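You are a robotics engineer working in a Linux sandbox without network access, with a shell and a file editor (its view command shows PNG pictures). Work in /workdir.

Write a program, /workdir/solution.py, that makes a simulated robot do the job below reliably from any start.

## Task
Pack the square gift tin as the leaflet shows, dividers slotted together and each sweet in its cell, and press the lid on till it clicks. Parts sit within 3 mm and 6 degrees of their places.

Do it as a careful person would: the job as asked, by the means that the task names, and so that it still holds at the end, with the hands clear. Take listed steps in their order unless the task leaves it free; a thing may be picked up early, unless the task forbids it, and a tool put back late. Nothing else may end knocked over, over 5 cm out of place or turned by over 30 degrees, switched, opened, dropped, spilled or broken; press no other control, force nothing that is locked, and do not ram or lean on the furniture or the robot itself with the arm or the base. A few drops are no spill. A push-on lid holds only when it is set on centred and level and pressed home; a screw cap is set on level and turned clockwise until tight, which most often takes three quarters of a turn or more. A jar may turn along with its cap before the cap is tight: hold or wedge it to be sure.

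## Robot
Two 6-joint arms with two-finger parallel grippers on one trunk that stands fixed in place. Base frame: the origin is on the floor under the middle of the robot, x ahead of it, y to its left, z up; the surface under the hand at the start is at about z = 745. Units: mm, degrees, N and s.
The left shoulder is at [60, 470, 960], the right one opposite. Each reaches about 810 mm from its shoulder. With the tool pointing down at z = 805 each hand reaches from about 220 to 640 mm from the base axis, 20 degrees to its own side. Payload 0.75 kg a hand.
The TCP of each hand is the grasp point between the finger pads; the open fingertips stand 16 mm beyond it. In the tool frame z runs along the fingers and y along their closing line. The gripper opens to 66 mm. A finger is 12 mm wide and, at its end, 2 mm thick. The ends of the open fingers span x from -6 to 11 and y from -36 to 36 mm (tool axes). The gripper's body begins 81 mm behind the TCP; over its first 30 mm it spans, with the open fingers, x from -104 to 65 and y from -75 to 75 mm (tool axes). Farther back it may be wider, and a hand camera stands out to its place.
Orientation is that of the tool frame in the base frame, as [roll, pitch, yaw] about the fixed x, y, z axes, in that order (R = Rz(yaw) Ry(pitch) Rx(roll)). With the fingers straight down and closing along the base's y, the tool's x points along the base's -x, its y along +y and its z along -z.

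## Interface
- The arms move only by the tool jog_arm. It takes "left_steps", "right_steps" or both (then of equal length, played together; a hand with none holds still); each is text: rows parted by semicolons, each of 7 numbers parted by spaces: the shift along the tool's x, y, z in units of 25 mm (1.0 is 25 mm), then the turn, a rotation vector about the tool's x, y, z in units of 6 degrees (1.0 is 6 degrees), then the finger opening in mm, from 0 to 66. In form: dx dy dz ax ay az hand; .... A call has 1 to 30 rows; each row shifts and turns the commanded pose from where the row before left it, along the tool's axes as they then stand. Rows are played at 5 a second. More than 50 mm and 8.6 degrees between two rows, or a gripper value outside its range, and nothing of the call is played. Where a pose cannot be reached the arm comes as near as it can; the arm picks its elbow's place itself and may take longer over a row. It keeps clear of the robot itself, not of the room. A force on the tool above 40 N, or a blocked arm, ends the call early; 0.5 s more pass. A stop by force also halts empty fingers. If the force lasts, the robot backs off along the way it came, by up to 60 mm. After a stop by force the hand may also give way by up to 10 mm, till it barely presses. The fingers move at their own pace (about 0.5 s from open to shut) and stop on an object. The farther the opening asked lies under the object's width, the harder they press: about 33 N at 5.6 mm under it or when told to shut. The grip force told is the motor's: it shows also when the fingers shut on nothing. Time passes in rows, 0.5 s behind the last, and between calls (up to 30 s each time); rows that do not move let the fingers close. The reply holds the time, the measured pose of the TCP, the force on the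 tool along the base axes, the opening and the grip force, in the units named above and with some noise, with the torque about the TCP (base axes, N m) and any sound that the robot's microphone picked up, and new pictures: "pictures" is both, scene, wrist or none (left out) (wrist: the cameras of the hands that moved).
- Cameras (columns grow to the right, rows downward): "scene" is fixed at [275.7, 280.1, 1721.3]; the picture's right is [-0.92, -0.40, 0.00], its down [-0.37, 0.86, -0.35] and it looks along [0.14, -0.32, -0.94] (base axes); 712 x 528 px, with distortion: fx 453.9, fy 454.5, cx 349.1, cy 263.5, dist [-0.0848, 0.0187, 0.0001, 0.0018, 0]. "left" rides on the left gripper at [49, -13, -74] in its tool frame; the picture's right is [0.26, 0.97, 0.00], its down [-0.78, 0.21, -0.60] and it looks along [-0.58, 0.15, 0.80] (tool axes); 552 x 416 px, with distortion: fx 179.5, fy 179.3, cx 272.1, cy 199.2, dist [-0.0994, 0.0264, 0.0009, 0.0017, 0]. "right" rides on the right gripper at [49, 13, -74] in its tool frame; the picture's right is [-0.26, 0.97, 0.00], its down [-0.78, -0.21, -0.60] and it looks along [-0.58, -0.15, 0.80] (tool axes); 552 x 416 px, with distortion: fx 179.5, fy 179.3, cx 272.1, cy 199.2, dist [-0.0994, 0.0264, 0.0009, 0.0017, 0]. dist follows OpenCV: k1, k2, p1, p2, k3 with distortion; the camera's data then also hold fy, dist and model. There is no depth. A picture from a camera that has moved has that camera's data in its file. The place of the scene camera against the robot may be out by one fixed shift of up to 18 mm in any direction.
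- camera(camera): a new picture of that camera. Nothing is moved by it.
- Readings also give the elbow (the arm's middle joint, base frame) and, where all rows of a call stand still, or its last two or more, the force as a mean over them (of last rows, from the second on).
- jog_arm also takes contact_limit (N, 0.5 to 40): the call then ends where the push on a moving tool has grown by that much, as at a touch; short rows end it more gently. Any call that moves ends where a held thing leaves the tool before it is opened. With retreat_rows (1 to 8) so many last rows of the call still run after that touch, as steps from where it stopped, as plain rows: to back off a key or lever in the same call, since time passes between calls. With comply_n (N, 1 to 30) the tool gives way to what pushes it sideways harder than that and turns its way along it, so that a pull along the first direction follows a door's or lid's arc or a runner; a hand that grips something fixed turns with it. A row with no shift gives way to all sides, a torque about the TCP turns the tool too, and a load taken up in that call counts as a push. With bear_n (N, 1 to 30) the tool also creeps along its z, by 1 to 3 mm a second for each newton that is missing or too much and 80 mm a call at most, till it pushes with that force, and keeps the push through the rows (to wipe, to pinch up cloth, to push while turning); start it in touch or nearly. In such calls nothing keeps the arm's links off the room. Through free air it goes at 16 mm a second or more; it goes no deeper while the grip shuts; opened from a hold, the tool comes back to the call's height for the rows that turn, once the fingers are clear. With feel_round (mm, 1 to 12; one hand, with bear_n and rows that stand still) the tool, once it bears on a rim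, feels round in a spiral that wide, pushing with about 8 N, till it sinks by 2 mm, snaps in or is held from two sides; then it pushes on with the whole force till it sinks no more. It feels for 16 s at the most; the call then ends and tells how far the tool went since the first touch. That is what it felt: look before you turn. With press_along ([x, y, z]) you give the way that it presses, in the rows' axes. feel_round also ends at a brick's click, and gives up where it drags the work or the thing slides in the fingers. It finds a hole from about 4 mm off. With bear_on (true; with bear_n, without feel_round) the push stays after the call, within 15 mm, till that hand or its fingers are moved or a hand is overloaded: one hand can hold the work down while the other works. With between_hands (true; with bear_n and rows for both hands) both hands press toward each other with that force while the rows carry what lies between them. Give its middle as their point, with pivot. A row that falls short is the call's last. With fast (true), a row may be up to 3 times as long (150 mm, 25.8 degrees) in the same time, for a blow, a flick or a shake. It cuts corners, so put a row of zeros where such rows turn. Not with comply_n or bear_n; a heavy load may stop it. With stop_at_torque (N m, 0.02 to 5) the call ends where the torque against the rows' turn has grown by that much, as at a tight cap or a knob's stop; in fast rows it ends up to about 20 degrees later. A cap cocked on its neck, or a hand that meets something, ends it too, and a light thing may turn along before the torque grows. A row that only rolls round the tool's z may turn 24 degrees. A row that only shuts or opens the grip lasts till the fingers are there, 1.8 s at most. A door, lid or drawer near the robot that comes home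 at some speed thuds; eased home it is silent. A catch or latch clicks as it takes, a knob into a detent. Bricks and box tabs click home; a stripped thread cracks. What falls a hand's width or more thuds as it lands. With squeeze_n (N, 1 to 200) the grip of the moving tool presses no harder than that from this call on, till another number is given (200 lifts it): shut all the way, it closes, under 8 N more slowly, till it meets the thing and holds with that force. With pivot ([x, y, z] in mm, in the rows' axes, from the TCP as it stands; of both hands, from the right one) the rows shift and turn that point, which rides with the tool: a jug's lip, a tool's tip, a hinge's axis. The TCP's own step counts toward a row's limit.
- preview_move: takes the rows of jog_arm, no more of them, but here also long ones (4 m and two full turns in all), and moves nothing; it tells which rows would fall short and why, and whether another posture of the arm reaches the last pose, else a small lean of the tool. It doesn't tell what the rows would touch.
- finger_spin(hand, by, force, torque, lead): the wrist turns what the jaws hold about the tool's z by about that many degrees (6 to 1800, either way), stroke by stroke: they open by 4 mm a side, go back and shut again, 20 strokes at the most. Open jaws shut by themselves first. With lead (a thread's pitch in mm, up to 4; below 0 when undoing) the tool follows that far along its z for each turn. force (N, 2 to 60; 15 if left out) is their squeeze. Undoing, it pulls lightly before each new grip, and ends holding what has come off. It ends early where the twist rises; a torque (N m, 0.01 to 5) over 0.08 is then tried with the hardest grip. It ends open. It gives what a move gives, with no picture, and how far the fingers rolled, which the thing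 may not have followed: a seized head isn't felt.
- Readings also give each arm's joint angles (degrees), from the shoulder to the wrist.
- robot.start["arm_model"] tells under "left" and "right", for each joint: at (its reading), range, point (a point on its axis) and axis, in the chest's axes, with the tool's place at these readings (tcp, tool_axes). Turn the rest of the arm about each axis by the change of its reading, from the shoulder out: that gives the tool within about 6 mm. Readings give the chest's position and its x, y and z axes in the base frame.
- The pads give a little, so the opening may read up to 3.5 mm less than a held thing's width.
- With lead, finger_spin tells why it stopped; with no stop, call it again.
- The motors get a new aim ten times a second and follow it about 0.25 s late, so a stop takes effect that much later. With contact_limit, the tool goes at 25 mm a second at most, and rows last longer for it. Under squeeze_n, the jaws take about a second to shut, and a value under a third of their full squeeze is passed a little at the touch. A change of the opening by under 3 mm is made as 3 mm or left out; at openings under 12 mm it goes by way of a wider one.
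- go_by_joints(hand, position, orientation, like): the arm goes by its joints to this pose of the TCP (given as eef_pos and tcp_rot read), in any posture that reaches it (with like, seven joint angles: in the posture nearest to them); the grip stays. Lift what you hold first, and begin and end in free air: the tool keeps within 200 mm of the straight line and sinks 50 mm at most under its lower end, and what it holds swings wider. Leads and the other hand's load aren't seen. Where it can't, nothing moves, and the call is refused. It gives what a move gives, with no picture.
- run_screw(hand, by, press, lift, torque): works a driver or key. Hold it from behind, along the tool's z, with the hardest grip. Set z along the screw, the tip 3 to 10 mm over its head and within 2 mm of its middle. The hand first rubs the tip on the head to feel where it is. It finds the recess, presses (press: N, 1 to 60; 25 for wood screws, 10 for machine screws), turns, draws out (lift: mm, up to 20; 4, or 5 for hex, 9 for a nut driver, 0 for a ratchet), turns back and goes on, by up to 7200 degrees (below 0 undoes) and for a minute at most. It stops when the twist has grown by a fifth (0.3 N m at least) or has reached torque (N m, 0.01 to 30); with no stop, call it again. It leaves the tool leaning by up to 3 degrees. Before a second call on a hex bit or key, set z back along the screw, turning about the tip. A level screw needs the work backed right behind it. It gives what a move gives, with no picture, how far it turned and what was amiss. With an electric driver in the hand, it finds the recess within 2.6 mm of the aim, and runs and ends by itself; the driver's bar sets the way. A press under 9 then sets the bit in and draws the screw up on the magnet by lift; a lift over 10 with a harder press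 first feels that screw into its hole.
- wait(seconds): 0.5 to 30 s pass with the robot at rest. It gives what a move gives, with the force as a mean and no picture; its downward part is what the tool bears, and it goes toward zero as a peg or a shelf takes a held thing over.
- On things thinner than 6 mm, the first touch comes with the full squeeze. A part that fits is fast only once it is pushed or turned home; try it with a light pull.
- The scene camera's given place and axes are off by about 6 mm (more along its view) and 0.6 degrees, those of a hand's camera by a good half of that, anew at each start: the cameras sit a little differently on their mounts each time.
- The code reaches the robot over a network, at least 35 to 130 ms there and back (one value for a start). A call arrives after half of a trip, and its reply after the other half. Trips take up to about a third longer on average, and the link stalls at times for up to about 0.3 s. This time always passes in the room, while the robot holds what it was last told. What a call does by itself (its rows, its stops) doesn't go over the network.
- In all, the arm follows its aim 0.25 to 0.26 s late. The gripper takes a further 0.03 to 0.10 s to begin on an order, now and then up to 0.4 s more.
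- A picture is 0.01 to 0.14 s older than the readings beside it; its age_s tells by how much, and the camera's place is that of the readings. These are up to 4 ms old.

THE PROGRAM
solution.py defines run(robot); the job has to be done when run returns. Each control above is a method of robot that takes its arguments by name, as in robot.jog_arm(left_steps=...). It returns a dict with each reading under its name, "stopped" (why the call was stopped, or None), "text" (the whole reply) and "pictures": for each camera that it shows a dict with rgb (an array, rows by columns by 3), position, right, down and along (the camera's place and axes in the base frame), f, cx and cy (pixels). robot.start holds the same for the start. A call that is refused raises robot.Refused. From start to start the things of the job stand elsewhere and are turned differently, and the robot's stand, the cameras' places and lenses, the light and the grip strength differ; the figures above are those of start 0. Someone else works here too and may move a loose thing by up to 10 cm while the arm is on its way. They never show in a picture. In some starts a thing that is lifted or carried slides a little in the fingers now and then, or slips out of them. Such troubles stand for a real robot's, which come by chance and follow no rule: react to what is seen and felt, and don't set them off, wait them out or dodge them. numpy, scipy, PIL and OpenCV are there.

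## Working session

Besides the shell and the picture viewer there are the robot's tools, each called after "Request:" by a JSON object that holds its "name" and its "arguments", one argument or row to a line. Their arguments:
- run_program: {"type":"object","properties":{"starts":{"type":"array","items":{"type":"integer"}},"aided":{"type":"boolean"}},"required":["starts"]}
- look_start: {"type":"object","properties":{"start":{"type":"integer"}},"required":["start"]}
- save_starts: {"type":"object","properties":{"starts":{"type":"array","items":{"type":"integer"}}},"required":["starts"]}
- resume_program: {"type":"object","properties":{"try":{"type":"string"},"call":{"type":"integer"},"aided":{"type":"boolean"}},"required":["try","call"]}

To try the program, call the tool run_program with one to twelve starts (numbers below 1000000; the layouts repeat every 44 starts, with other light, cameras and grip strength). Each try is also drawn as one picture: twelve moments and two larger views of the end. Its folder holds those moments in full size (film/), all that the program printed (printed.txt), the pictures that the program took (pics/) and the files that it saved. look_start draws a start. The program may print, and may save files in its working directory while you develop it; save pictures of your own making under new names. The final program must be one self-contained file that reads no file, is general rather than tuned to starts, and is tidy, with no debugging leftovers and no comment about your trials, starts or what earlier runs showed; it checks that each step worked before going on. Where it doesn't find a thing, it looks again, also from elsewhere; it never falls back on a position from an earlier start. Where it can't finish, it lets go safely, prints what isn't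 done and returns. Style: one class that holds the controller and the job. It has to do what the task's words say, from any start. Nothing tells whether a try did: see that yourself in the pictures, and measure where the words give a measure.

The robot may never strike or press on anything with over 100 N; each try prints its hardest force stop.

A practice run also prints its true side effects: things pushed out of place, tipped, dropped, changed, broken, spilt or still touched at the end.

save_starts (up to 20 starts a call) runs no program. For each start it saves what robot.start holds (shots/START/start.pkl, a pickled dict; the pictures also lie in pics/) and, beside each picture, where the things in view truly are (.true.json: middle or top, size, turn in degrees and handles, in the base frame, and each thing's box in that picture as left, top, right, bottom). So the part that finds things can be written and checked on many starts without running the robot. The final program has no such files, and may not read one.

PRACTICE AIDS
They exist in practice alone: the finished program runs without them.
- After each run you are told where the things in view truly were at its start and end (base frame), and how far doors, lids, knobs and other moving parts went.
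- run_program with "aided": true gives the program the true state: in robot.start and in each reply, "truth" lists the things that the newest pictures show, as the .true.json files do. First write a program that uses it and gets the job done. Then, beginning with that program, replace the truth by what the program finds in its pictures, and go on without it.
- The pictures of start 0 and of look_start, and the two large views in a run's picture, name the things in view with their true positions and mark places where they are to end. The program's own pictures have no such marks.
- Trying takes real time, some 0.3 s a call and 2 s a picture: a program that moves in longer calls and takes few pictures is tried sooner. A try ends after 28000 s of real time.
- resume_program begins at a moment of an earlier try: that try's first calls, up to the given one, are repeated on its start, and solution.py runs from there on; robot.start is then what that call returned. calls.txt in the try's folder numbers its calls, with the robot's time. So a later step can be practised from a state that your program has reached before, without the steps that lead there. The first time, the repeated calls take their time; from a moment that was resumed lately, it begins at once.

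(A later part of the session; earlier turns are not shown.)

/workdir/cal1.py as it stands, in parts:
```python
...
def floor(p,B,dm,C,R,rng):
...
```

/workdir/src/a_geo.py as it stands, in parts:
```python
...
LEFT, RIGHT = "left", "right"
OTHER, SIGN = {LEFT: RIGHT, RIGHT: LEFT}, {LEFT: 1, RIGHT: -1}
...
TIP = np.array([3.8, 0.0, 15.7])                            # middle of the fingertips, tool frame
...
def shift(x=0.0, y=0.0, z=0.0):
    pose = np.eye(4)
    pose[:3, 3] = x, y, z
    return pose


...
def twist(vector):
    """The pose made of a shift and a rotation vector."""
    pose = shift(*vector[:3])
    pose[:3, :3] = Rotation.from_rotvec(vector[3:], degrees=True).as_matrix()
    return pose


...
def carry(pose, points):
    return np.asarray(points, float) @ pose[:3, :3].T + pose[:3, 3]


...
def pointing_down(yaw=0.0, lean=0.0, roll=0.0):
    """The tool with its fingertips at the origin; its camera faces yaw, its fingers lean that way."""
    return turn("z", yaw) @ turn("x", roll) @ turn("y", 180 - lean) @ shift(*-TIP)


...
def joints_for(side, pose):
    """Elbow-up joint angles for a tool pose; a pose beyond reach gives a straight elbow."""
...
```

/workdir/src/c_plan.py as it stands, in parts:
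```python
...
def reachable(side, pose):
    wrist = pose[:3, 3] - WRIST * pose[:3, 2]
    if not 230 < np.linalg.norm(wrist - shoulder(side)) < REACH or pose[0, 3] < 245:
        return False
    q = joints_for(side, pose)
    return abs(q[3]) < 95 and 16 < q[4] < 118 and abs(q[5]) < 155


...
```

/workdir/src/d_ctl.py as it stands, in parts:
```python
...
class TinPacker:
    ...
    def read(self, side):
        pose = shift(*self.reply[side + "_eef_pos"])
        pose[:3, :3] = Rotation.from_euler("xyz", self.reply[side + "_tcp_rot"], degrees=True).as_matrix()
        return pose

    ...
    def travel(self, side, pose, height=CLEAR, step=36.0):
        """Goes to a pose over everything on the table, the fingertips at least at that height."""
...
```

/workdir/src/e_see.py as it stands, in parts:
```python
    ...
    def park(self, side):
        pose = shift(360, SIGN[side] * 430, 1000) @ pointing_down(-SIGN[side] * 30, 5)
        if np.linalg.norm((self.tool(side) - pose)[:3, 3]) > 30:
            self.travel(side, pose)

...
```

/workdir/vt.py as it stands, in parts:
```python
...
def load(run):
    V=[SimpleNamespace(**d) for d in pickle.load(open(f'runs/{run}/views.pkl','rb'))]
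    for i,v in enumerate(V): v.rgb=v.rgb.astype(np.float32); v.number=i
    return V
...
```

```bash
cd /workdir && cat src/e_see.py src/f_hand.py
```

```text
    # --------------------------------------------------------------------- finding the things

    def park(self, side):
        pose = shift(360, SIGN[side] * 430, 1000) @ pointing_down(-SIGN[side] * 30, 5)
        if np.linalg.norm((self.tool(side) - pose)[:3, 3]) > 30:
            self.travel(side, pose)

    def look_around(self, side, spots):
        """Pictures of one spot (x, y, distance) after another."""
        for spot in spots:
            pose = lookout(side, *spot)
            if pose is not None:
                self.park(OTHER[side])
                self.travel(side, pose)
                yield self.look(side)

    def contents(self, tin, kinds=tuple(SIZE)):
        """What is in the tin, as solids."""
        return [placed(body(kind, 1.5), tin @ place) for kind, place in self.packed if kind in kinds]

    def carried(self):
        return [placed(body(arm.load, 2), self.tool(side) @ arm.hold) for side, arm in self.arms.items() if arm.load]

    def spot_tin(self, view):
        """Measures the tin in a picture that shows most of it: where it was last, or anywhere else."""
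        def guesses():
            if self.tin is not None:
                yield self.tin
            for _, pose in find("tin", view, (280, 740, -300, 300), 2, self.carried()):
                yield pose if self.tin is None else turned_like(pose, self.tin, 90)

        for guess in guesses():
            seen = fit("tin", guess, [view], (8, 8, 6, 2.5, 2.5, 3), 14, self.contents(guess) + self.carried())
            if seen.count > 100 and seen.share > 0.74:
                return seen
        return None

    def find_tin(self, side):
        near = [] if self.tin is None else [(*self.tin[:2, 3], 330)]
        spots = near + [(470, 0, 400), (470, 120, 380), (470, -120, 380), (590, 0, 380), (380, 0, 340)]
        overview = [self.look("scene")] if self.tin is None else []
        for view in itertools.chain(overview, self.look_around(side, spots)):
            seen = self.spot_tin(view)
            if seen:
                self.tin, self.tin_lost = level(seen.pose @ shift(z=TIN_TOP), TABLE), False
                return
        raise RuntimeError("the tin is not to be seen")

    def learn(self, view, seen, stays):
        """Adds a sighting to the calibration, under the first of these stays of the tin that explains it."""
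        doubt = np.diag([0.35, 0.35, 0.35, 0.12, 0.12, 0.12] if stays[0] is not None else [0.1] * 3 + [0.3] * 3) ** 2
        weight = np.linalg.cholesky(inverse(inverse(seen.information + 1e-4 * np.eye(6)) + doubt)).T
        for stay in stays:
            sighting = SimpleNamespace(side=view.side, joints=view.joints, pose=seen.pose, stay=stay, weight=weight,
                                       from_camera=inverse(view.pose) @ seen.pose)
            model, misfit = explain(self.sightings + [sighting], {s: arm.given_mount for s, arm in self.arms.items()})
            if misfit < self.misfit + 45:
                self.sightings.append(sighting)
                self.misfit = misfit
                for side, arm in self.arms.items():
                    arm.offset, arm.mount = model.offset[side], model.mount[side]
                if stay is not None:
                    self.stay, self.tin = stay, model.tin[stay]
                return True
        return False

    def find_fingers(self, side):
        """Finds how the camera sits on the hand, from the fingers in its picture."""
        self.set_fingers(side, SHOWN_GAP)
        for view in self.look_around(side, [(x, SIGN[side] * y, 330) for x, y in ((440, 300), (480, 200), (400, 100))]):
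            view.hands = []
            seen = fit("fingers", view.tool, [view], (3.5, 3.5, 3.5, 0.4, 0.4, 0.4), 20)
            if seen.share > 0.8 and self.learn(view, seen, [None]):
                self.set_fingers(side, 0)
                return
        raise RuntimeError(f"the {side} camera does not show its fingers")

    def calibrate(self, side, count):
        """Sights the tin from several sides; gives the evidence that its x axis runs from guide to guide."""
        arm, evidence = self.arms[side], 0.0
        self.park(OTHER[side])
        for _ in range(4):
            good = viewpoints(side, arm.camera, arm.mount, 0, [("tin", self.tin)])
            known = [seen.joints for seen in self.sightings if seen.side == side and seen.stay == self.stay]
            for pose in varied(side, good[:len(good) // 3 + 1], count, known):
                self.travel(side, pose)
                view = self.look(side)
                seen = self.spot_tin(view)
                if seen and self.learn(view, seen, [self.stay, self.stay + 1]):
                    evidence += guide_evidence(view, seen.pose) - guide_evidence(view, seen.pose @ turn("z", 90))
                    count -= 1
            if count <= 1:
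                return evidence
            self.find_tin(side)
        raise RuntimeError(f"the {side} camera cannot measure the tin")

    def surroundings(self, kind, pose):
        """The solids that may hide a thing at this pose, and those that look like it."""
        solids = [placed(wall, self.tin) for wall in TIN_WALLS]
        if kind != "card":
            return solids + self.contents(self.tin, [other for other in SIZE if other != kind]), []
        alike = self.contents(self.tin, ["card"])
        alike += [placed(body(kind, 1.5), thing.pose) for thing in self.loose
                  if thing.kind == kind and not overlaps(kind, pose, thing.pose[:3, 3])]
        in_rack = apart(pose, self.tin) > 120 and pose[2, 3] < TABLE + FOOT[kind] + 4
        return solids + [placed(RACK, pose)] * int(in_rack), alike

    def measure(self, kind, guess, views, spread, radius):
        """A thing's pose near the guess, or None if the pictures do not bear it out."""
        seen = fit(kind, guess, views, spread, radius, *self.surroundings(kind, guess))
        least = {"lid": 50, "card": 35}.get(kind, 10)
        return seen if seen.count >= least and seen.share > (0.45 if kind in ("card", "snowball") else 0.6) else None

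    def take_stock(self, side, wanted, spots):
        """Looks from one spot after another until it has found the wanted number of each kind of thing."""
        self.loose = [thing for thing in self.loose if thing.kind not in wanted]
        self.set_fingers(side, 0)
        tin = [placed(body("tin", 4), self.tin)]
        for view in self.look_around(side, spots):
            x, y, _ = carry(view.tool, (0, 0, view.tool[2, 3] - TABLE))
            span = view.pose[2, 3] - TABLE
            area = (max(self.edge + 10, x - span), min(860, x + span), y - span, y + span)
            for kind, count in wanted.items():
                for score, guess in find(kind, view, area, count + 1, tin):
                    seen = self.measure(kind, guess, [view], (8 if kind == "card" else 3, 3, 1, 0.3, 0.3, 4), 7)
                    if not seen:
                        continue
                    same = [t for t in self.loose if t.kind == kind and overlaps(kind, t.pose, seen.pose[:3, 3])]
                    if all(score * seen.share > thing.merit for thing in same):
                        self.loose = [thing for thing in self.loose if not any(thing is old for old in same)]
                        self.loose.append(SimpleNamespace(kind=kind, pose=seen.pose, merit=score * seen.share))
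            self.loose.sort(key=lambda thing: -thing.merit)
            if all(sum(thing.merit > LOOKS[kind][1] for thing in self.stock(kind)) >= count
                   for kind, count in wanted.items()):
                break
        self.loose = [thing for kind in SIZE for thing in self.stock(kind)[:wanted.get(kind)]]

    def stock(self, kind):
        return [thing for thing in self.loose if thing.kind == kind]

    def look_at_tin(self, *cameras):
        """Measures the tin near its last place; gives the pictures, each placed so that it agrees with the tin."""
        views = [self.look(camera) for camera in cameras]
        solids = self.contents(self.tin) + self.carried()
        seen = fit("tin", level(self.tin, TABLE), views, (4, 4, 0.4, 0.15, 0.15, 2), 15, solids)
        if seen.count < 30 or seen.share < 0.62:
            self.tin_lost = True
            raise RuntimeError("the tin is not where it was")
        self.tin = seen.pose
        for view in views[:2 * len(views) - 2]:
            alone = fit("tin", self.tin, [view], (0.7, 0.7, 0.5, 0.2, 0.2, 0.2), 4, solids)
            view.pose = self.tin @ inverse(alone.pose) @ view.pose
        return views

    def confirm(self, side, kind, pose):
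        """Measures a thing that the hand is about to grip."""
        if kind == "tin":
            self.look_at_tin(side)
            return turned_like(self.tin, pose, 90)
        seen = self.measure(kind, pose, [self.look(side)], (4, 4, 0.5, 0.2, 0.2, 3), 14)
        if not seen:
            raise RuntimeError(f"the {kind} is not where it was")
        return level(seen.pose)

    def follow(self, side, *watcher):
        """Measures the tin, and how the held thing sits in the fingers; gives its pose."""
        arm = self.arms[side]
        self.check_hold(side)
        views = self.look_at_tin(side, *watcher)
        spread = {"card": (4, 1, 2, 3, 4, 1.5), "lid": (3, 3, 3, 3, 3, 3)}.get(arm.load, (2, 1, 1, 1.5, 2, 3))
        seen = self.measure(arm.load, views[0].tool @ arm.hold, views, spread, 14)
        if not seen:
            raise RuntimeError(f"the {arm.load} does not show in the fingers")
        arm.hold = inverse(views[0].tool) @ seen.pose
        return seen.pose

    # ------------------------------------------------------------------------------- handling

    def check_hold(self, side):
        arm = self.arms[side]
        width = HOLDS[arm.load].width
        if not max(0.4, width - 9) < self.gap(side) < width + 7:
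            kind, arm.load = arm.load, None
            raise RuntimeError(f"the {kind} is not in the fingers")

    def pick(self, way, kind, pose):
        """Grips a thing, looking at it on the way down."""
        side, arm, hold = way.side, self.arms[way.side], HOLDS[kind]
        pose = pose @ way.take
        top = (KNOB_TOP if kind == "lid" else SIZE[kind][2]) - hold.height + hold.depth
        in_cell = hold.squeeze < 7 and apart(pose, self.tin) < 100
        self.set_fingers(side, 48)
        self.travel(side, shift(z=top + (55 if kind == "card" else 30)) @ pose @ way.grip)
        pose = self.confirm(side, kind, pose)
        self.set_fingers(side, hold.width + (LET_GO + 1 if in_cell else 16))
        self.settle(side, shift(z=top + 7) @ pose @ way.grip, 1.5)
        pose = self.confirm(side, kind, pose)
        self.settle(side, pose @ way.grip, 1.0, 10)
        self.set_fingers(side, 0, hold.squeeze)
        arm.load, arm.hold = kind, inverse(self.tool(side)) @ pose
        arm.hold[1, 3] = inverse(way.grip)[1, 3]
        self.check_hold(side)

    def holding(self, side, pose):
        """The tool pose that puts the held thing at this pose."""
        return pose @ inverse(self.arms[side].hold)

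    def bring(self, side, target):
        """Lifts the held thing and carries it to just above the tin's rim, over its place in the tin."""
        pose = self.tool(side) @ self.arms[side].hold
        self.move(side, shift(z=HOVER - pose[2, 3]) @ self.tool(side), 12)
        self.check_hold(side)
        self.move(side, self.holding(side, level(self.tin @ target, HOVER)), 24, straight=False)

    def release(self, side, more):
        """Opens the fingers by so much and draws them up, clear of the tin."""
        arm = self.arms[side]
        self.set_fingers(side, self.gap(side) + more)
        arm.load = None
        here = self.tool(side)
        self.move(side, shift(z=max(30, HOVER - carry(here, TIP)[2])) @ here, 10)

    def watch(self, side, things, other):
        """Takes the free hand to where its camera sees the other one work."""
        arm = self.arms[side]
        poses = viewpoints(side, arm.camera, arm.mount, 0, things, gripper(other, 10), other)
        if not poses:
            raise RuntimeError("there is no place to watch from")
        self.set_fingers(side, 0)
        self.travel(side, poses[0])

    def offset(self, kind, place, pose):
        """The twist by which a thing is off its place in the tin."""
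        return untwist(inverse(self.tin @ place) @ turned_like(pose, self.tin @ place, PERIOD[kind]))

    def slot_card(self, way, source, place):
        """Slots a divider in: one end against the wall first, as it is barely shorter than the tin is wide."""
        side, target = way.side, place @ way.put
        over = level(self.tin @ target, HOVER)
        self.pick(way, "card", source)
        self.watch(OTHER[side], [("card", over), ("tin", self.tin)], shift(z=-20) @ over @ way.grip)
        self.bring(side, target)
        self.follow(side, OTHER[side])
        end = -1 if way.grip[0, 2] >= 0 else 1

        def tilted(room, height, tilt):
            corner = shift(end * (TIN_IN - room), 0, height - TIN_FLOOR) @ turn("y", end * tilt)
            return self.holding(side, self.tin @ target @ corner @ shift(-end * SIZE["card"][0] / 2))

        self.settle(side, tilted(4.5, TIN_TOP + 5, 4), 1.5)
        self.follow(side, OTHER[side])
        self.settle(side, tilted(3, TIN_TOP - 5, 4), 1.2, 6)
        self.move(side, tilted(-1.5, TIN_TOP - 5, 3.5), 2, learn=0)
        self.move(side, tilted(-2.5, TIN_TOP - 8, 0), 2, learn=0)
        self.follow(side, OTHER[side])
        self.settle(side, tilted(0.5, TIN_TOP - 12, 0), 0.8, 4)
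        self.follow(side, OTHER[side])
        self.move(side, tilted(0.5, 22, 0), 3, learn=0)
        self.follow(side, OTHER[side])
        self.move(side, tilted(0.5, TIN_FLOOR - 4, 0), 3, learn=0)
        self.follow(side, OTHER[side])
        self.move(side, tilted(0.5, TIN_FLOOR - 14, 0), 3, learn=0)
        self.follow(side, OTHER[side])
        self.move(side, self.tool(side), learn=0)
        self.release(side, 12)

    def set_sweet(self, way, kind, source, place):
        side, target = way.side, place @ way.put
        self.park(OTHER[side])
        self.pick(way, kind, source)
        self.bring(side, target)
        self.follow(side)
        self.settle(side, self.holding(side, level(self.tin @ target, TABLE + 46)), 1.5, 10)
        self.follow(side)
        self.settle(side, self.holding(side, self.tin @ target @ shift(z=3.5)), 0.7, 8)
        self.move(side, self.holding(side, self.tin @ target @ shift(z=-0.8)), 3, learn=0)
        self.release(side, LET_GO)

    def inspect(self, side, kind, place):
        """Looks where a thing has come to lie in the tin."""
        views = self.look_at_tin(*((side, OTHER[side]) if kind == "card" else (side,)))
        spread = (1, 1.5, 4, 3, 2, 1) if kind == "card" else (3, 3, 0.3, 0.3, 0.3, 4)
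        seen = self.measure(kind, self.tin @ place, views, spread, 14)
        if not seen:
            raise RuntimeError(f"the {kind} is not in its place")
        self.offset(kind, place, seen.pose)
```

```bash
cd /workdir && cat src/g_job.py src/z_dev.py build.sh sv.py vt.py
```

```text
    # -------------------------------------------------------------------------------- the job

    def recover(self, trouble):
        """Gets the hands clear after something went wrong, and finds the tin again."""
        for side, arm in self.arms.items():
            if carry(self.tool(side), TIP)[2] < HOVER:
                self.release(side, 4)
        if self.tin_lost:
            self.find_tin(RIGHT)

    def persist(self, step, *arguments):
        """Does a step, and does it anew where something goes wrong."""
        for attempt in range(5, -1, -1):
            try:
                return step(*arguments)
            except (RuntimeError, self.robot.Refused) as trouble:
                if not attempt:
                    raise
                self.recover(trouble)

    def prepare(self):
        """Calibrates both hands, finds the things and slides the tin to where both hands reach into it."""
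        for side in (LEFT, RIGHT):
            self.park(side)
        self.find_tin(LEFT)
        for side, wanted in ((RIGHT, {"fudge": 4, "blondie": 2}), (LEFT, {"card": 4, "lid": 1})):
            self.find_fingers(side)
            self.calibrate(side, 5)
            self.take_stock(side, wanted, SURVEY[side])
        self.edge = np.r_[self.obstacles(), border(self.tin, 186, 186)][:, 0].min()
        for view in self.look_around(LEFT, [(self.edge - 20, 0, 330)]):
            self.edge = table_edge(view, self.edge)
        self.persist(self.draw_tin)
        if sum(self.calibrate(side, 5) for side in (RIGHT, LEFT)) < 0:
            self.tin = self.tin @ turn("z", 90)

    def obstacles(self):
        points = [np.zeros((0, 3))] + [border(lid.pose, 194, 194) for lid in self.stock("lid")]
        points += [border(card.pose, 182, 24) for card in self.stock("card")]
        sweets = [thing.pose[:2, 3] for kind in ("fudge", "blondie") for thing in self.stock(kind)]
        if sweets:
            middle, size, angle = cv2.minAreaRect(np.float32(sweets))
            self.tray = shift(*middle, TABLE) @ turn("z", angle)
            points.append(border(self.tray, size[0] + 82, size[1] + 82))
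        return np.concatenate(points)

    def draw_tin(self):
        for spot in itertools.islice(tin_spots(self.tin, self.obstacles(), self.edge), 20):
            if apart(spot, self.tin) < 15:
                return
            ways = [way for way in (plan(side, "tin", self.tin, spot, self.tin) for side in (LEFT, RIGHT)) if way]
            if ways:
                way = min(ways, key=lambda way: way.cost)
                self.park(OTHER[way.side])
                self.pick(way, "tin", self.tin)
                self.move(way.side, self.holding(way.side, spot @ way.put), 10)
                self.tin, self.stay = spot, self.stay + 1
                self.release(way.side, 20)
                self.set_fingers(way.side, 0)
                return

    def pack(self, kind, place):
        side = LEFT if kind == "card" else RIGHT
        if not self.stock(kind):
            x, y = self.tray[:2, 3]
            self.take_stock(side, {kind: 4}, [(x + dx, y, 210) for dx in (-70, 0, 70)])
        things = self.stock(kind)
        if kind == "card":
            things = sorted(things, key=lambda thing: thing.pose[0, 3])[:1]
        for thing in sorted(things, key=lambda thing: -np.linalg.norm(thing.pose[:3, 3] - shoulder(side))):
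            way = plan(side, kind, thing.pose, self.tin @ place, self.tin)
            if way:
                break
        else:
            print("no way", kind, place[:3, 3])
            return
        if kind == "card":
            self.slot_card(way, thing.pose, place)
        else:
            self.set_sweet(way, kind, thing.pose, place)
        self.loose = [other for other in self.loose if other is not thing]
        self.inspect(side, kind, place)
        self.packed.append((kind, place))

    def close_lid(self):
        pass

    def fill(self):
        for kind, places in LEAFLET:
            for place in sorted(places, key=lambda place: -np.linalg.norm((self.tin @ place)[:3, 3] - shoulder(RIGHT))):
                if not any(np.allclose(place, done) for _, done in self.packed):
                    self.pack(kind, place)

    def run(self):
        self.prepare()
        self.fill()
        self.close_lid()


# ---- dev harness
import pickle, time, traceback, os
np.set_printoptions(suppress=True, linewidth=200, precision=2)
LOG = open("log.txt", "w")
def log(*a):
    print(*a, file=LOG, flush=True)
class Spy:
    def __init__(s, r): s.r = r; s.start = r.start; s.Refused = r.Refused; s.n = 0; s.truth = r.start.get("truth")
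    def __getattr__(s, name):
        def f(**k):
            s.n += 1
            r = getattr(s.r, name)(**k)
            if r.get("truth"): s.truth = r["truth"]
            extra = {a: b for a, b in r.items() if a not in s.start and a != "truth" and name != "camera" and "mean" not in a and "allow a turn" not in a}
            if extra or r.get("stopped"): log("   #%d" % s.n, name, str(extra)[:300], r.get("stopped") or "")
            return r
        return f
class Dev(TinPacker):
    views = []
    def look(s, camera):
        v = super().look(camera)
        d = dict(vars(v)); d["rgb"] = v.rgb.astype(np.uint8); d["truth"] = s.robot.truth; d["call"] = s.robot.n
        d["tag"] = "/".join(f.name for f in traceback.extract_stack()[-4:-1]); d["gap"] = s.gap(camera) if v.side else 0; d["fits"] = v.fits = []
        v.number = len(s.views); s.views.append(d); return v
    def move(s, side, pose, *a, **k):
        super().move(side, pose, *a, **k)
        log("      #%d move" % s.robot.n, side[0], carry(pose, TIP).round(1), "miss", s.miss(side).round(1), "trim", s.arms[side].trim, "F", s.reply[side + "_wrist_force"], "gap", s.gap(side))
    def set_fingers(s, side, *a, **k):
        super().set_fingers(side, *a, **k); log("      #%d fingers" % s.robot.n, side[0], a, k, s.gap(side), s.reply[side + "_grip_force"])
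    def learn(s, view, seen, stays):
        m = s.misfit; ok = super().learn(view, seen, stays); a = s.arms[view.side]
        log("   learn", view.side, ok, "stay", s.stay, "+%.1f" % (s.misfit - m), a.offset, untwist(inverse(a.given_mount) @ a.mount)); return ok
    def calibrate(s, *a):
        r = super().calibrate(*a); log("  calibrated", a, "guides %.1f" % r, s.tin[:3, 3], "%.1f" % yaw_of(s.tin)); return r
    def take_stock(s, *a):
        super().take_stock(*a); log("  stock", [(t.kind, t.pose[:2, 3].round().tolist(), round(yaw_of(t.pose)), round(float(t.merit), 2)) for t in s.loose if t.kind in a[1]])
    def draw_tin(s):
        t = s.tin; super().draw_tin(); log("  drew tin", t[:2, 3], "%.1f" % yaw_of(t), "->", s.tin[:2, 3], "%.1f" % yaw_of(s.tin), "edge", s.edge)
    def snap(s, tag):
        n = s.robot.n + getattr(s, "base", 0); log("SNAP", n, tag, "t %.0f" % s.reply["time"])
        pickle.dump({k: v for k, v in vars(s).items() if k not in ("robot", "reply")}, open("snap%d.pkl" % n, "wb"))
    def restore(s, run, n):
        vars(s).update(pickle.load(open("/workdir/runs/%s/snap%d.pkl" % (run, n), "rb"))); s.base = n
    def pack(s, kind, place):
        s.snap((kind, place[:3, 3])); super().pack(kind, place)
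    def close_lid(s):
        s.snap("lid"); super().close_lid()
    def recover(s, trouble):
        log("TROUBLE", trouble); print("#%d" % s.robot.n, trouble); super().recover(trouble)
    def follow(s, side, *a):
        p = super().follow(side, *a); r = inverse(s.tin) @ p
        log("   follow", s.arms[side].load, "in tin", r[:3, 3], Rotation.from_matrix(r[:3, :3]).as_euler("xyz", degrees=True), "tip", carry(inverse(s.arms[side].hold), TIP)); return p
    def offset(s, kind, place, pose):
        r = super().offset(kind, place, pose); log("  OFFSET", kind, place[:3, 3], r); return r
_plan = plan
def plan(side, kind, source, target, tin):
    r = _plan(side, kind, source, target, tin)
    if r: log("    plan", side, kind, source[:2, 3].round(), target[:2, 3].round(), "cost %.1f lean %.0f roll %.0f" % (r.cost, np.degrees(np.arcsin(r.grip[2, 0])), np.degrees(np.arcsin(r.grip[2, 1]))), "yaw %.0f -> %.0f" % (yaw_of(source @ r.take), yaw_of(target @ r.put)))
    return r
_fit = fit
def fit(kind, guess, views, *a, **k):
    r = _fit(kind, guess, views, *a, **k)
    log("    fit", kind, [v.number for v in views], "at", r.pose[:3, 3].round(1), "%.1f" % yaw_of(r.pose), "d", untwist(inverse(guess) @ r.pose).round(1), "n %d %.2f" % (r.count, r.share))
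    for v in views: v.fits.append((kind, inverse(v.pose) @ r.pose, inverse(v.pose) @ guess))
    return r
def run(robot):
    t = time.time(); job = Dev(Spy(robot))
    try: main(job)
    except Exception: traceback.print_exc(); log(traceback.format_exc())
    finally:
        pickle.dump(job.views, open("views.pkl", "wb"))
        print("calls", job.robot.n, "sim %.0f real %.0f" % (job.reply["time"], time.time() - t))
def main(job): job.run()
#!/bin/bash
# build.sh final | build.sh dev [exp/file.py]
cd /workdir
if [ "$1" = final ]; then cat src/[a-y]_*.py > solution.py; else cat src/[a-z]_*.py $2 > solution.py; fi
python -m py_compile solution.py && wc -l solution.py
from vt import *
# sv.py run ncols scale idx...
V=load(sys.argv[1])
if len(sys.argv)==2: print([(v.number,v.tag.split('/')[-1]) for v in V]); sys.exit()
sc=float(sys.argv[3]); raw=sc<0; sc=abs(sc)
cv2.imwrite('v/a.png',mont([label(bgr(V[int(i)],sc),i) if raw else shown(V[int(i)],sc) for i in sys.argv[4:]],int(sys.argv[2])))
from dv import *
import json,time
exec(open('src/a_geo.py').read()+open('src/b_vis.py').read())
NM={'gift':'tin','lid':'lid','divider':'card','fudge':'fudge','snow':'snowball','blond':'blondie'}
def truths(things):
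    out={}
    for t in things:
        k=[v for a,v in NM.items() if a in t['name']]
        if k: out.setdefault(k[0],[]).append(shift(*t['centre'][:2],t['foot_top_z'][0])@turn('z',t['yaw']))
    return out
def truth(s): return truths(json.load(open(f'shots/{s}/pics/000_scene.true.json'))['things'])
def calviews(s,tags):
    CAL=pickle.load(open('cal5.pkl','rb')); out=[]
    for e in pics(f'runs/006_start{s}'):
        if e['tag'] in tags:
            h=e['cam']; v=make_view(e['pic']); c=CAL[s,h]; M=np.eye(4); M[:3,3],M[:3,:3]=c['m']; sg=-1 if h=='left' else 1
            q=joints_for(h,v.pose@inverse(M))+c['x'][:6]*[sg,1,1,sg,1,sg]; M[:3,3],M[:3,:3]=c['true']; v.tool=tool_pose(h,q); v.raw=v.pose; v.pose=v.tool@M
            v.gap=e['read'][h+'_finger_gap']; v.hands=gripper(v.tool,v.gap); v.side=h; out.append(v)
    return out
def draw(v,items,sc=2,mask=False,solids=()):
    im=cv2.resize(v.rgb[:,:,::-1].astype(np.uint8),None,fx=sc,fy=sc,interpolation=cv2.INTER_CUBIC)
    if mask:
        h,w=v.rgb.shape[:2]; g=np.stack(np.meshgrid(np.arange(w),np.arange(h)),-1).reshape(-1,1,2).astype(float)
        K=np.array([[v.focal[0],0,v.centre[0]],[0,v.focal[1],v.centre[1]],[0,0,1]]); u=cv2.undistortPoints(g,K,np.array(v.dist))[:,0]
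        m=blocked(v.pose[:3,3],carry(v.pose,np.c_[u,np.ones(len(u))]*300),v.hands).reshape(h,w).astype(np.uint8)
        cv2.drawContours(im,cv2.findContours(cv2.resize(m,None,fx=sc,fy=sc),cv2.RETR_LIST,cv2.CHAIN_APPROX_NONE)[0],-1,(0,255,0),1)
    for it in items:
        k,p=it[:2]; col=it[2] if len(it)>2 else (255,255,0)
        for e in EDGES[k](carry(inverse(p),v.pose[:3,3])):
            X=carry(p,e[1]); X=X[~blocked(v.pose[:3,3],X,[*v.hands,*solids] if k!='finger' else [])]
            for u in project(v,X):
                if abs(u).max()<2000: cv2.circle(im,tuple(np.round(((u+.5)*sc-.5)*16).astype(int).tolist()),14,col,-1,cv2.LINE_AA,4)
    return im
def around(v,im,P,sc,r=60):
    u=((project(v,np.array(P)))*sc).astype(int); r=int(r*sc); im=np.pad(im,((r,r),(r,r),(0,0))); u=np.clip(u,0,np.array(im.shape[1::-1])-2*r)
    return im[u[1]:u[1]+2*r,u[0]:u[0]+2*r]

def rect(v,pose,xr,yr,res=4,grid=10):
    xs=np.arange(xr[0],xr[1],1/res);ys=np.arange(yr[1],yr[0],-1/res)
    G=np.stack(np.meshgrid(xs,ys,[0]),-1)[:,:,0]
    im=cv2.remap(v.rgb,project(v,carry(pose,G)).astype(np.float32),None,cv2.INTER_CUBIC).clip(0,255).astype(np.uint8)[:,:,::-1].copy()
    if grid:
        for x in range(-300,300,grid):
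            for y in range(-300,300,grid):
                cv2.circle(im,(int(round((x-xr[0])*res)),int(round((yr[1]-y)*res))),2 if x==0 or y==0 else 1,(255,255,0),-1)
    return im

def load(run):
    V=[SimpleNamespace(**d) for d in pickle.load(open(f'runs/{run}/views.pkl','rb'))]
    for i,v in enumerate(V): v.rgb=v.rgb.astype(np.float32); v.number=i
    return V
def bgr(v,sc=1): return cv2.resize(v.rgb[:,:,::-1].astype(np.uint8),None,fx=sc,fy=sc,interpolation=cv2.INTER_AREA if sc<1 else cv2.INTER_CUBIC)
def label(im,t): im=im.copy(); cv2.putText(im,str(t),(4,16),0,.5,(0,0,0),3); cv2.putText(im,str(t),(4,16),0,.5,(255,255,0),1); return im
S8=[1, 6, 11, 15, 18, 19, 20, 26, 2, 13, 27, 30]
def shown(v,sc=1,mask=False,guess=False,kinds=None):
    it=[(k,v.pose@g,(255,0,255)) for k,p,g in v.fits if guess and (not kinds or k in kinds)]+[(k,v.pose@p) for k,p,g in v.fits if not kinds or k in kinds]
    return label(draw(v,it,sc,mask),'%d #%d %s'%(v.number,v.call,v.tag))
```

```bash
cd /workdir && python sv.py 011_start0 2 1.6 74 75 76 77 78 79 && ls runs/011_start0 runs/011_start0/film && sed -n '120,135p' runs/011_start0/calls.txt | cut -c1-200
```

```text
runs/011_start0:
calls.txt
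film
film.png
log.txt
pics
printed.txt
snap136.pkl
snap185.pkl
snap92.pkl
solution.py
views.pkl

runs/011_start0/film:
00_0s.png
01_14s.png
02_37s.png
03_56s.png
04_89s.png
05_116s.png
06_152s.png
07_187s.png
08_242s.png
09_285s.png
10_355s.png
11_408s.png
120 263.0 s jog_arm
121 263.1 s camera
122 263.1 s camera
123 266.2 s jog_arm
124 266.3 s camera
125 266.4 s camera
126 269.4 s jog_arm
127 269.5 s camera
128 269.6 s camera
129 272.3 s jog_arm
130 272.4 s camera
131 272.5 s camera
132 274.1 s jog_arm
133 275.5 s jog_arm
134 277.9 s jog_arm
135 277.9 s camera
```

View /workdir/v/a.png

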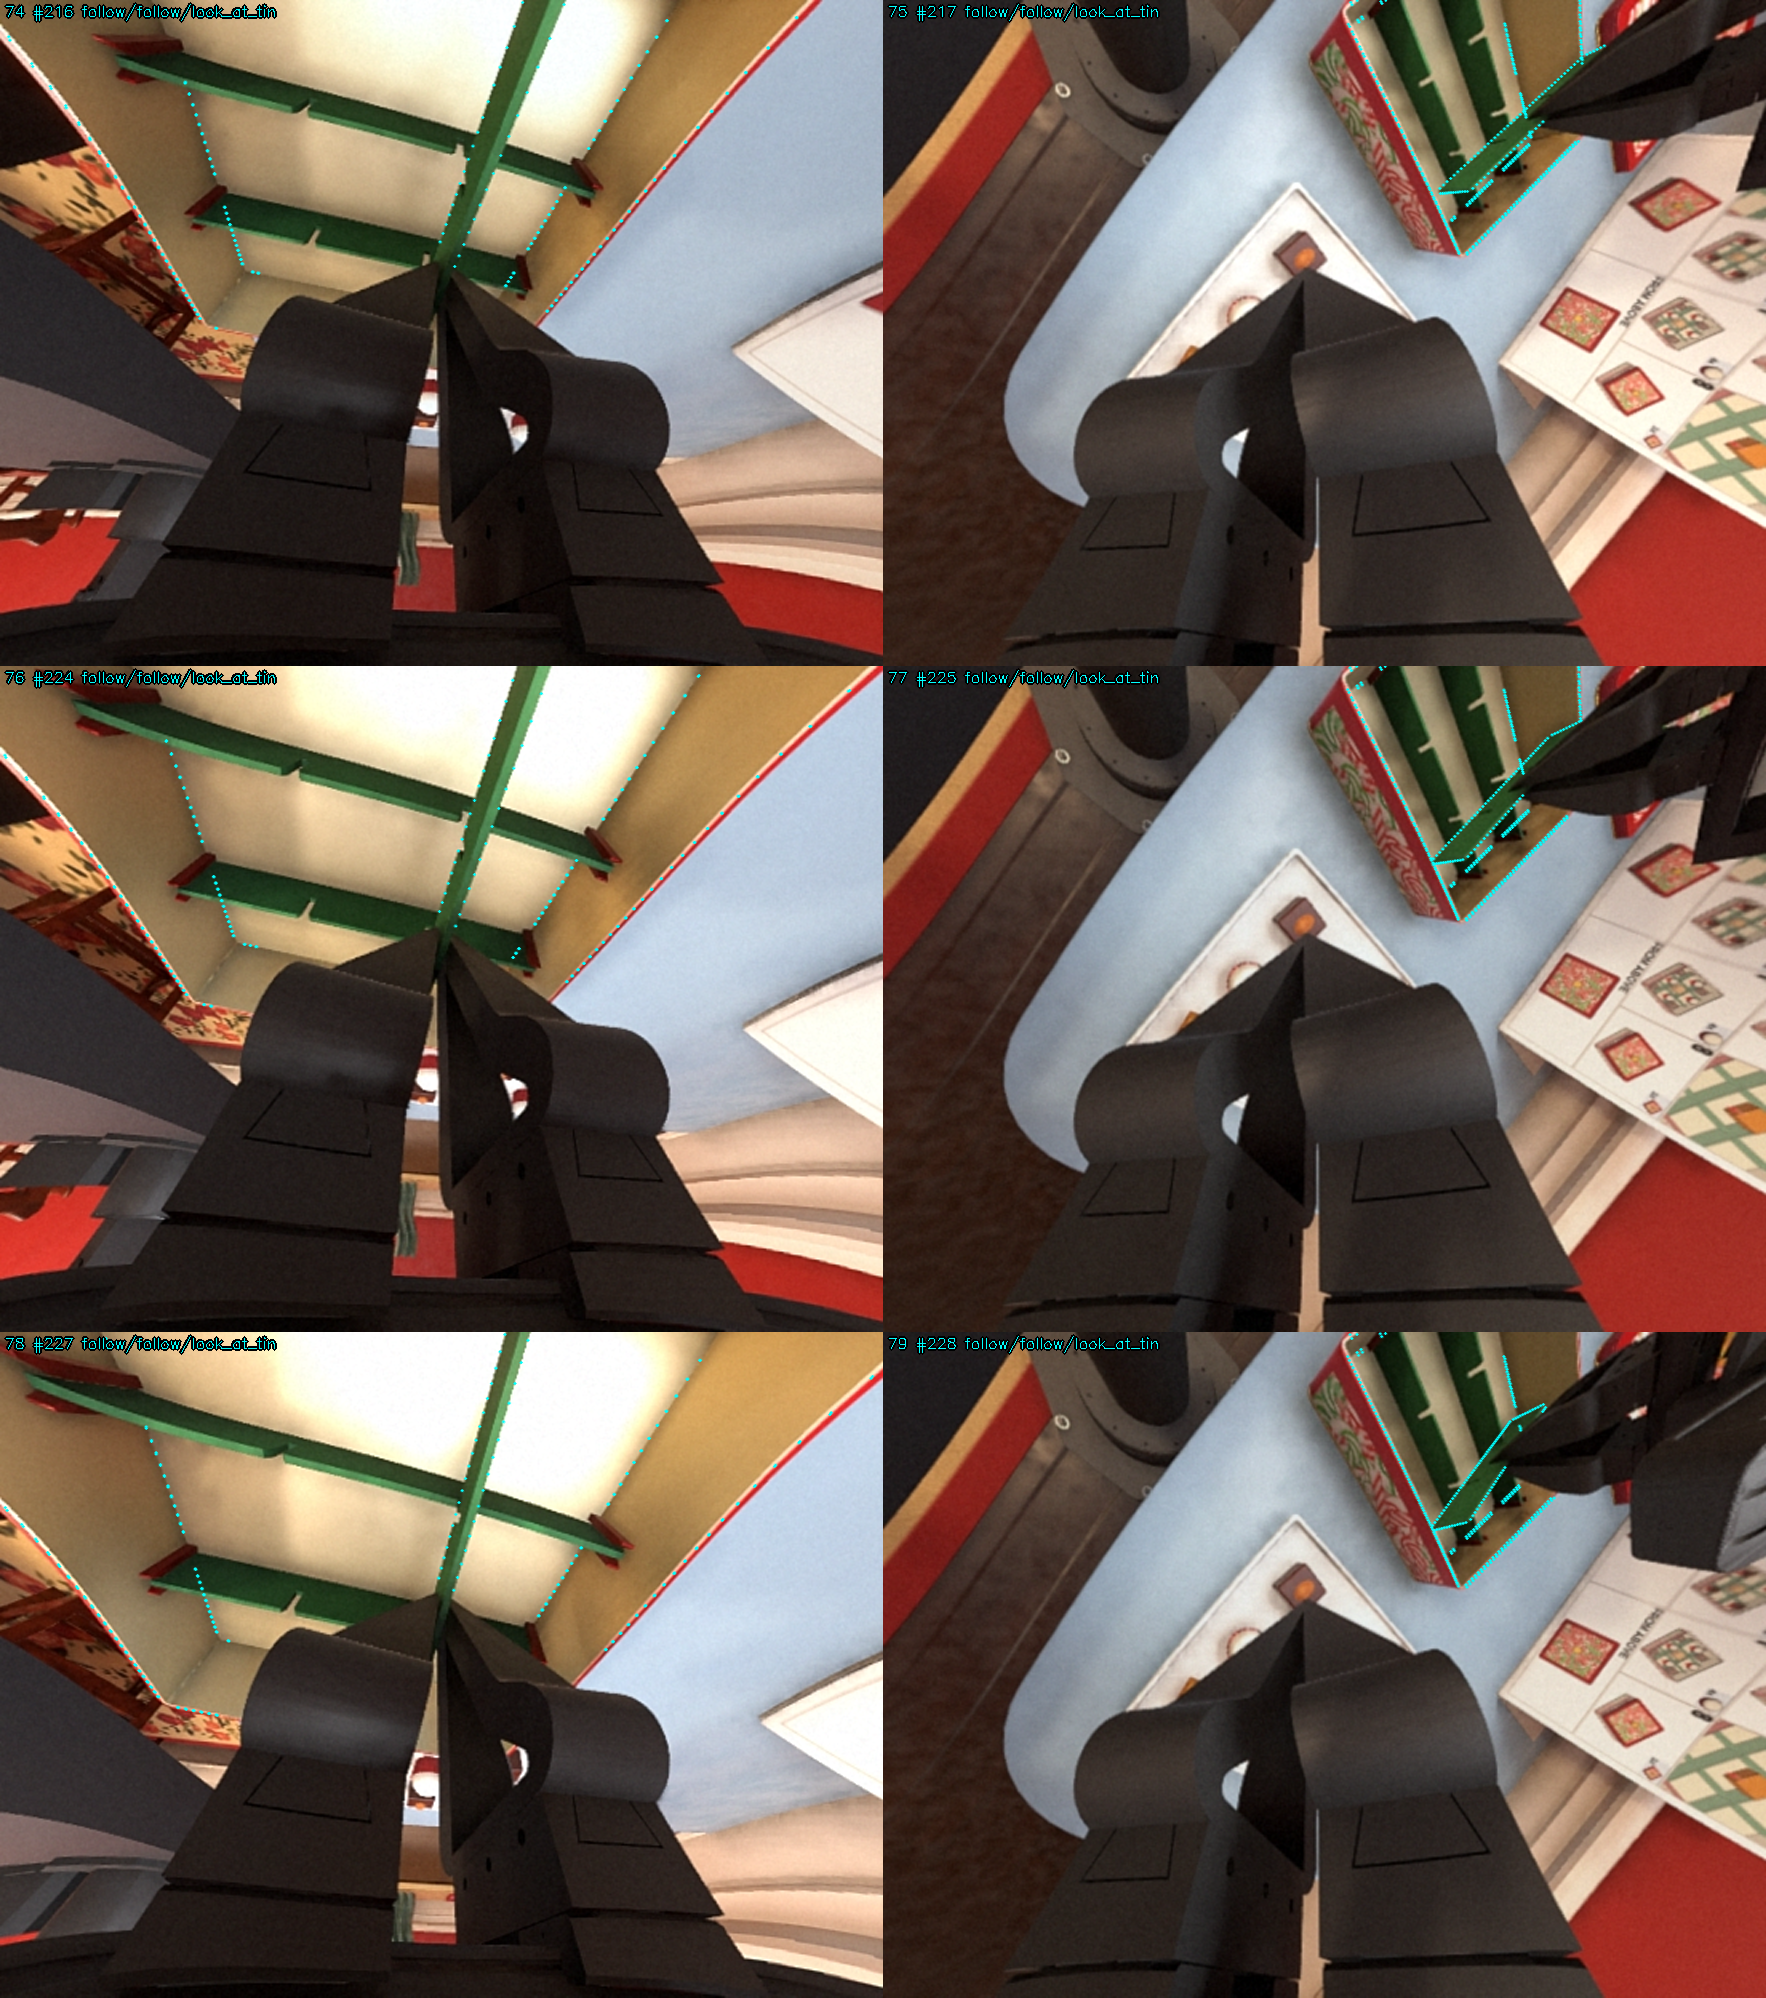

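```bash
cd /workdir && python - <<'E'
import re
p='src/z_dev.py'; s=open(p).read()
s=s.replace('''    def move(s, side, pose, *a, **k):
        super().move''','''    plays = []
    def play(s, side, aims, **k):
        q0 = joints_for(side, s.read(side)); a0 = joints_for(side, s.arms[side].aim); t0 = s.reply["time"]
        super().play(side, aims, **k)
        s.plays.append(dict(n=s.robot.n, side=side, q0=q0, a0=a0, aims=np.array([joints_for(side, a) for a in aims]), q1=joints_for(side, s.read(side)), load=s.arms[side].load, F=s.reply[side + "_wrist_force"], T=s.reply[side + "_wrist_torque"], dt=s.reply["time"] - t0))
    def move(s, side, pose, *a, **k):
        super().move''')
s=s.replace('''        pickle.dump(job.views, open("views.pkl", "wb"))
''','''        pickle.dump(job.views, open("views.pkl", "wb")); pickle.dump(job.plays, open("plays.pkl", "wb"))
''')
open(p,'w').write(s)
E
cat > exp/fric.py <<'E'
def main(j):
    rnd = np.random.default_rng(3)
    for side in (LEFT, RIGHT): j.park(side)
    for side in (LEFT, RIGHT):
        sg = SIGN[side]
        for (x, y, lean) in ((330, 280, 0), (400, 130, 0), (380, 20, 4), (390, -50, 14), (400, -90, 18)):
            out = math.degrees(math.atan2(sg * y - sg * 470, x - 60))
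            base = shift(x, sg * y, 850) @ pointing_down(out, lean)
            j.travel(side, base)
            here = np.zeros(6)
            for k in range(14):
                size = rnd.choice([1, 2, 4, 8])
                while True:
                    new = here * (0.6 if size > 3 else 1) + rnd.normal(size=6) * size * np.array([1, 1, 1, .25, .25, .25])
                    p = base @ twist(new)
                    if reachable(side, p) and carry(p, TIP)[2] > 825: break
                here = new
                j.arms[side].trim *= 0
                j.move(side, p, rnd.choice([3, 8, 20]), learn=0)
        j.park(side)
E
./build.sh dev exp/fric.py; cat fr2.py | head -60
```

```text
1362 solution.py
exec(open('fr.py').read().split('for s in(31')[0])
h='left'
for run,sl in(('runs/007_start1',slice(3,-1)),('runs/005_start0',slice(4,39))):
    L=pickle.load(open(run+'/log.pkl','rb'))[sl]; E=[];W=[];T=[]
    for t,k,r,c in L:
        q=ik(h,np.array(r[h+'_eef_pos']),Rot.from_euler('xyz',r[h+'_tcp_rot'],degrees=True).as_matrix()); E.append(ik(h,*c[h])-q); W.append(np.r_[r.get(h+'_mean force',r[h+'_wrist_force']),r[h+'_wrist_torque']]); T.append(jac(h,q).T@W[-1])
    E,W,T=map(np.array,(E,W,T)); X=np.c_[E,np.ones(len(E))]; c=np.linalg.lstsq(X,T,rcond=None)[0]; print(c.T,'\n',(X@c-T).std(0),T.std(0))
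    if '007' in run:
        for e,t in list(zip(E,T))[8:34]: print(e,t)
```

Request:
{"name": "run_program", "arguments": {
  "starts": [1,6,11]
}}

```text
start 1: the program ran to its end; ended at 263 s after 159 calls; force stops 0; side effects: none; picture: runs/012_start1/film.png
truly, at the start (base frame, mm): 
truly, at the end (base frame, mm): 
calls 159 sim 263 real 174

start 6: the program ran to its end; ended at 273 s after 160 calls; force stops 0; side effects: none; picture: runs/012_start6/film.png
truly, at the start (base frame, mm): 
truly, at the end (base frame, mm): 
calls 160 sim 273 real 178

start 11: the program ran to its end; ended at 274 s after 161 calls; force stops 0; side effects: none; picture: runs/012_start11/film.png
truly, at the start (base frame, mm): 
truly, at the end (base frame, mm): 
calls 161 sim 274 real 179
```

```bash
cd /workdir && cat > fr3.py <<'E'
import pickle,sys
exec(open('src/a_geo.py').read())
np.set_printoptions(suppress=True,linewidth=200,precision=2)
import matplotlib; matplotlib.use('Agg'); import matplotlib.pyplot as plt
fig,ax=plt.subplots(6,5,figsize=(20,16))
r=0
for s in (1,6,11):
  P=pickle.load(open(f'runs/012_start{s}/plays.pkl','rb'))
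  for side in (LEFT,RIGHT):
    p=[x for x in P if x['side']==side]
    q1=np.array([x['q1'] for x in p]); q0=np.array([x['q0'] for x in p]); led=np.array([x['aims'][-2] for x in p])
    for c,j in enumerate((0,1,2,3,4)):
        ax[r,c].scatter(np.clip((q1-q0)[:,j],-4,4),(led-q1)[:,j],c=q1[:,1],s=12,cmap='jet'); ax[r,c].grid(); ax[r,c].set_title(f'{s} {side} j{j}')
    r+=1
plt.tight_layout(); plt.savefig('v/a.png',dpi=80)
E
python fr3.py
```

```text
Traceback (most recent call last):
  File "/workdir/fr3.py", line 4, in <module>
    import matplotlib; matplotlib.use('Agg'); import matplotlib.pyplot as plt
    ^^^^^^^^^^^^^^^^^
ModuleNotFoundError: No module named 'matplotlib'
```

```bash
cd /workdir && cat > pl.py <<'E'
import cv2,numpy as np
def scat(x,y,c=None,title='',w=380,h=260,xr=None,yr=None):
    x,y=np.array(x,float),np.array(y,float); im=np.full((h,w,3),255,np.uint8)
    xr=xr or (x.min()-1e-3,x.max()+1e-3); yr=yr or (y.min()-1e-3,y.max()+1e-3)
    X=lambda v:int(30+(v-xr[0])/(xr[1]-xr[0])*(w-40)); Y=lambda v:int(h-20-(v-yr[0])/(yr[1]-yr[0])*(h-40))
    def ticks(r):
        st=10**np.floor(np.log10((r[1]-r[0])/2.5)); st*=[1,2,5][int(np.searchsorted([8,16],(r[1]-r[0])/st))]
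        return np.arange(np.ceil(r[0]/st)*st,r[1],st)
    for t in ticks(xr): cv2.line(im,(X(t),20),(X(t),h-20),(210,)*3); cv2.putText(im,'%g'%round(t,3),(X(t)-8,h-6),0,.33,0)
    for t in ticks(yr): cv2.line(im,(30,Y(t)),(w-10,Y(t)),(210,)*3); cv2.putText(im,'%g'%round(t,3),(0,Y(t)+3),0,.33,0)
    c=np.zeros(len(x)) if c is None else np.array(c,float); cc=cv2.applyColorMap(np.uint8(255*(c-c.min())/(np.ptp(c)+1e-9))[None],cv2.COLORMAP_JET)[0]
    for a,b,k in zip(x,y,cc): cv2.circle(im,(X(a),Y(b)),2,k.tolist(),-1)
    cv2.putText(im,title,(34,13),0,.45,0); return im
def grid(ims,n): 
    ims=ims+[ims[0]*0]*(-len(ims)%n); return np.vstack([np.hstack(ims[i:i+n]) for i in range(0,len(ims),n)])
E
cat > fr3.py <<'E'
import pickle,sys
from pl import *
exec(open('src/a_geo.py').read())
np.set_printoptions(suppress=True,linewidth=200,precision=2)
ims=[]
for s in (1,6,11):
  P=pickle.load(open(f'runs/012_start{s}/plays.pkl','rb'))
  for side in (LEFT,RIGHT):
    p=[x for x in P if x['side']==side]
    q1=np.array([x['q1'] for x in p]); q0=np.array([x['q0'] for x in p]); led=np.array([x['aims'][-2] for x in p])
    for c,j in enumerate((0,1,2,4)):
        ims.append(scat(np.clip((q1-q0)[:,j],-4,4),(led-q1)[:,j],q1[:,1],f'{s} {side} j{j}'))
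cv2.imwrite('v/a.png',grid(ims,4))
E
python fr3.py
```

```text
(no output)
```

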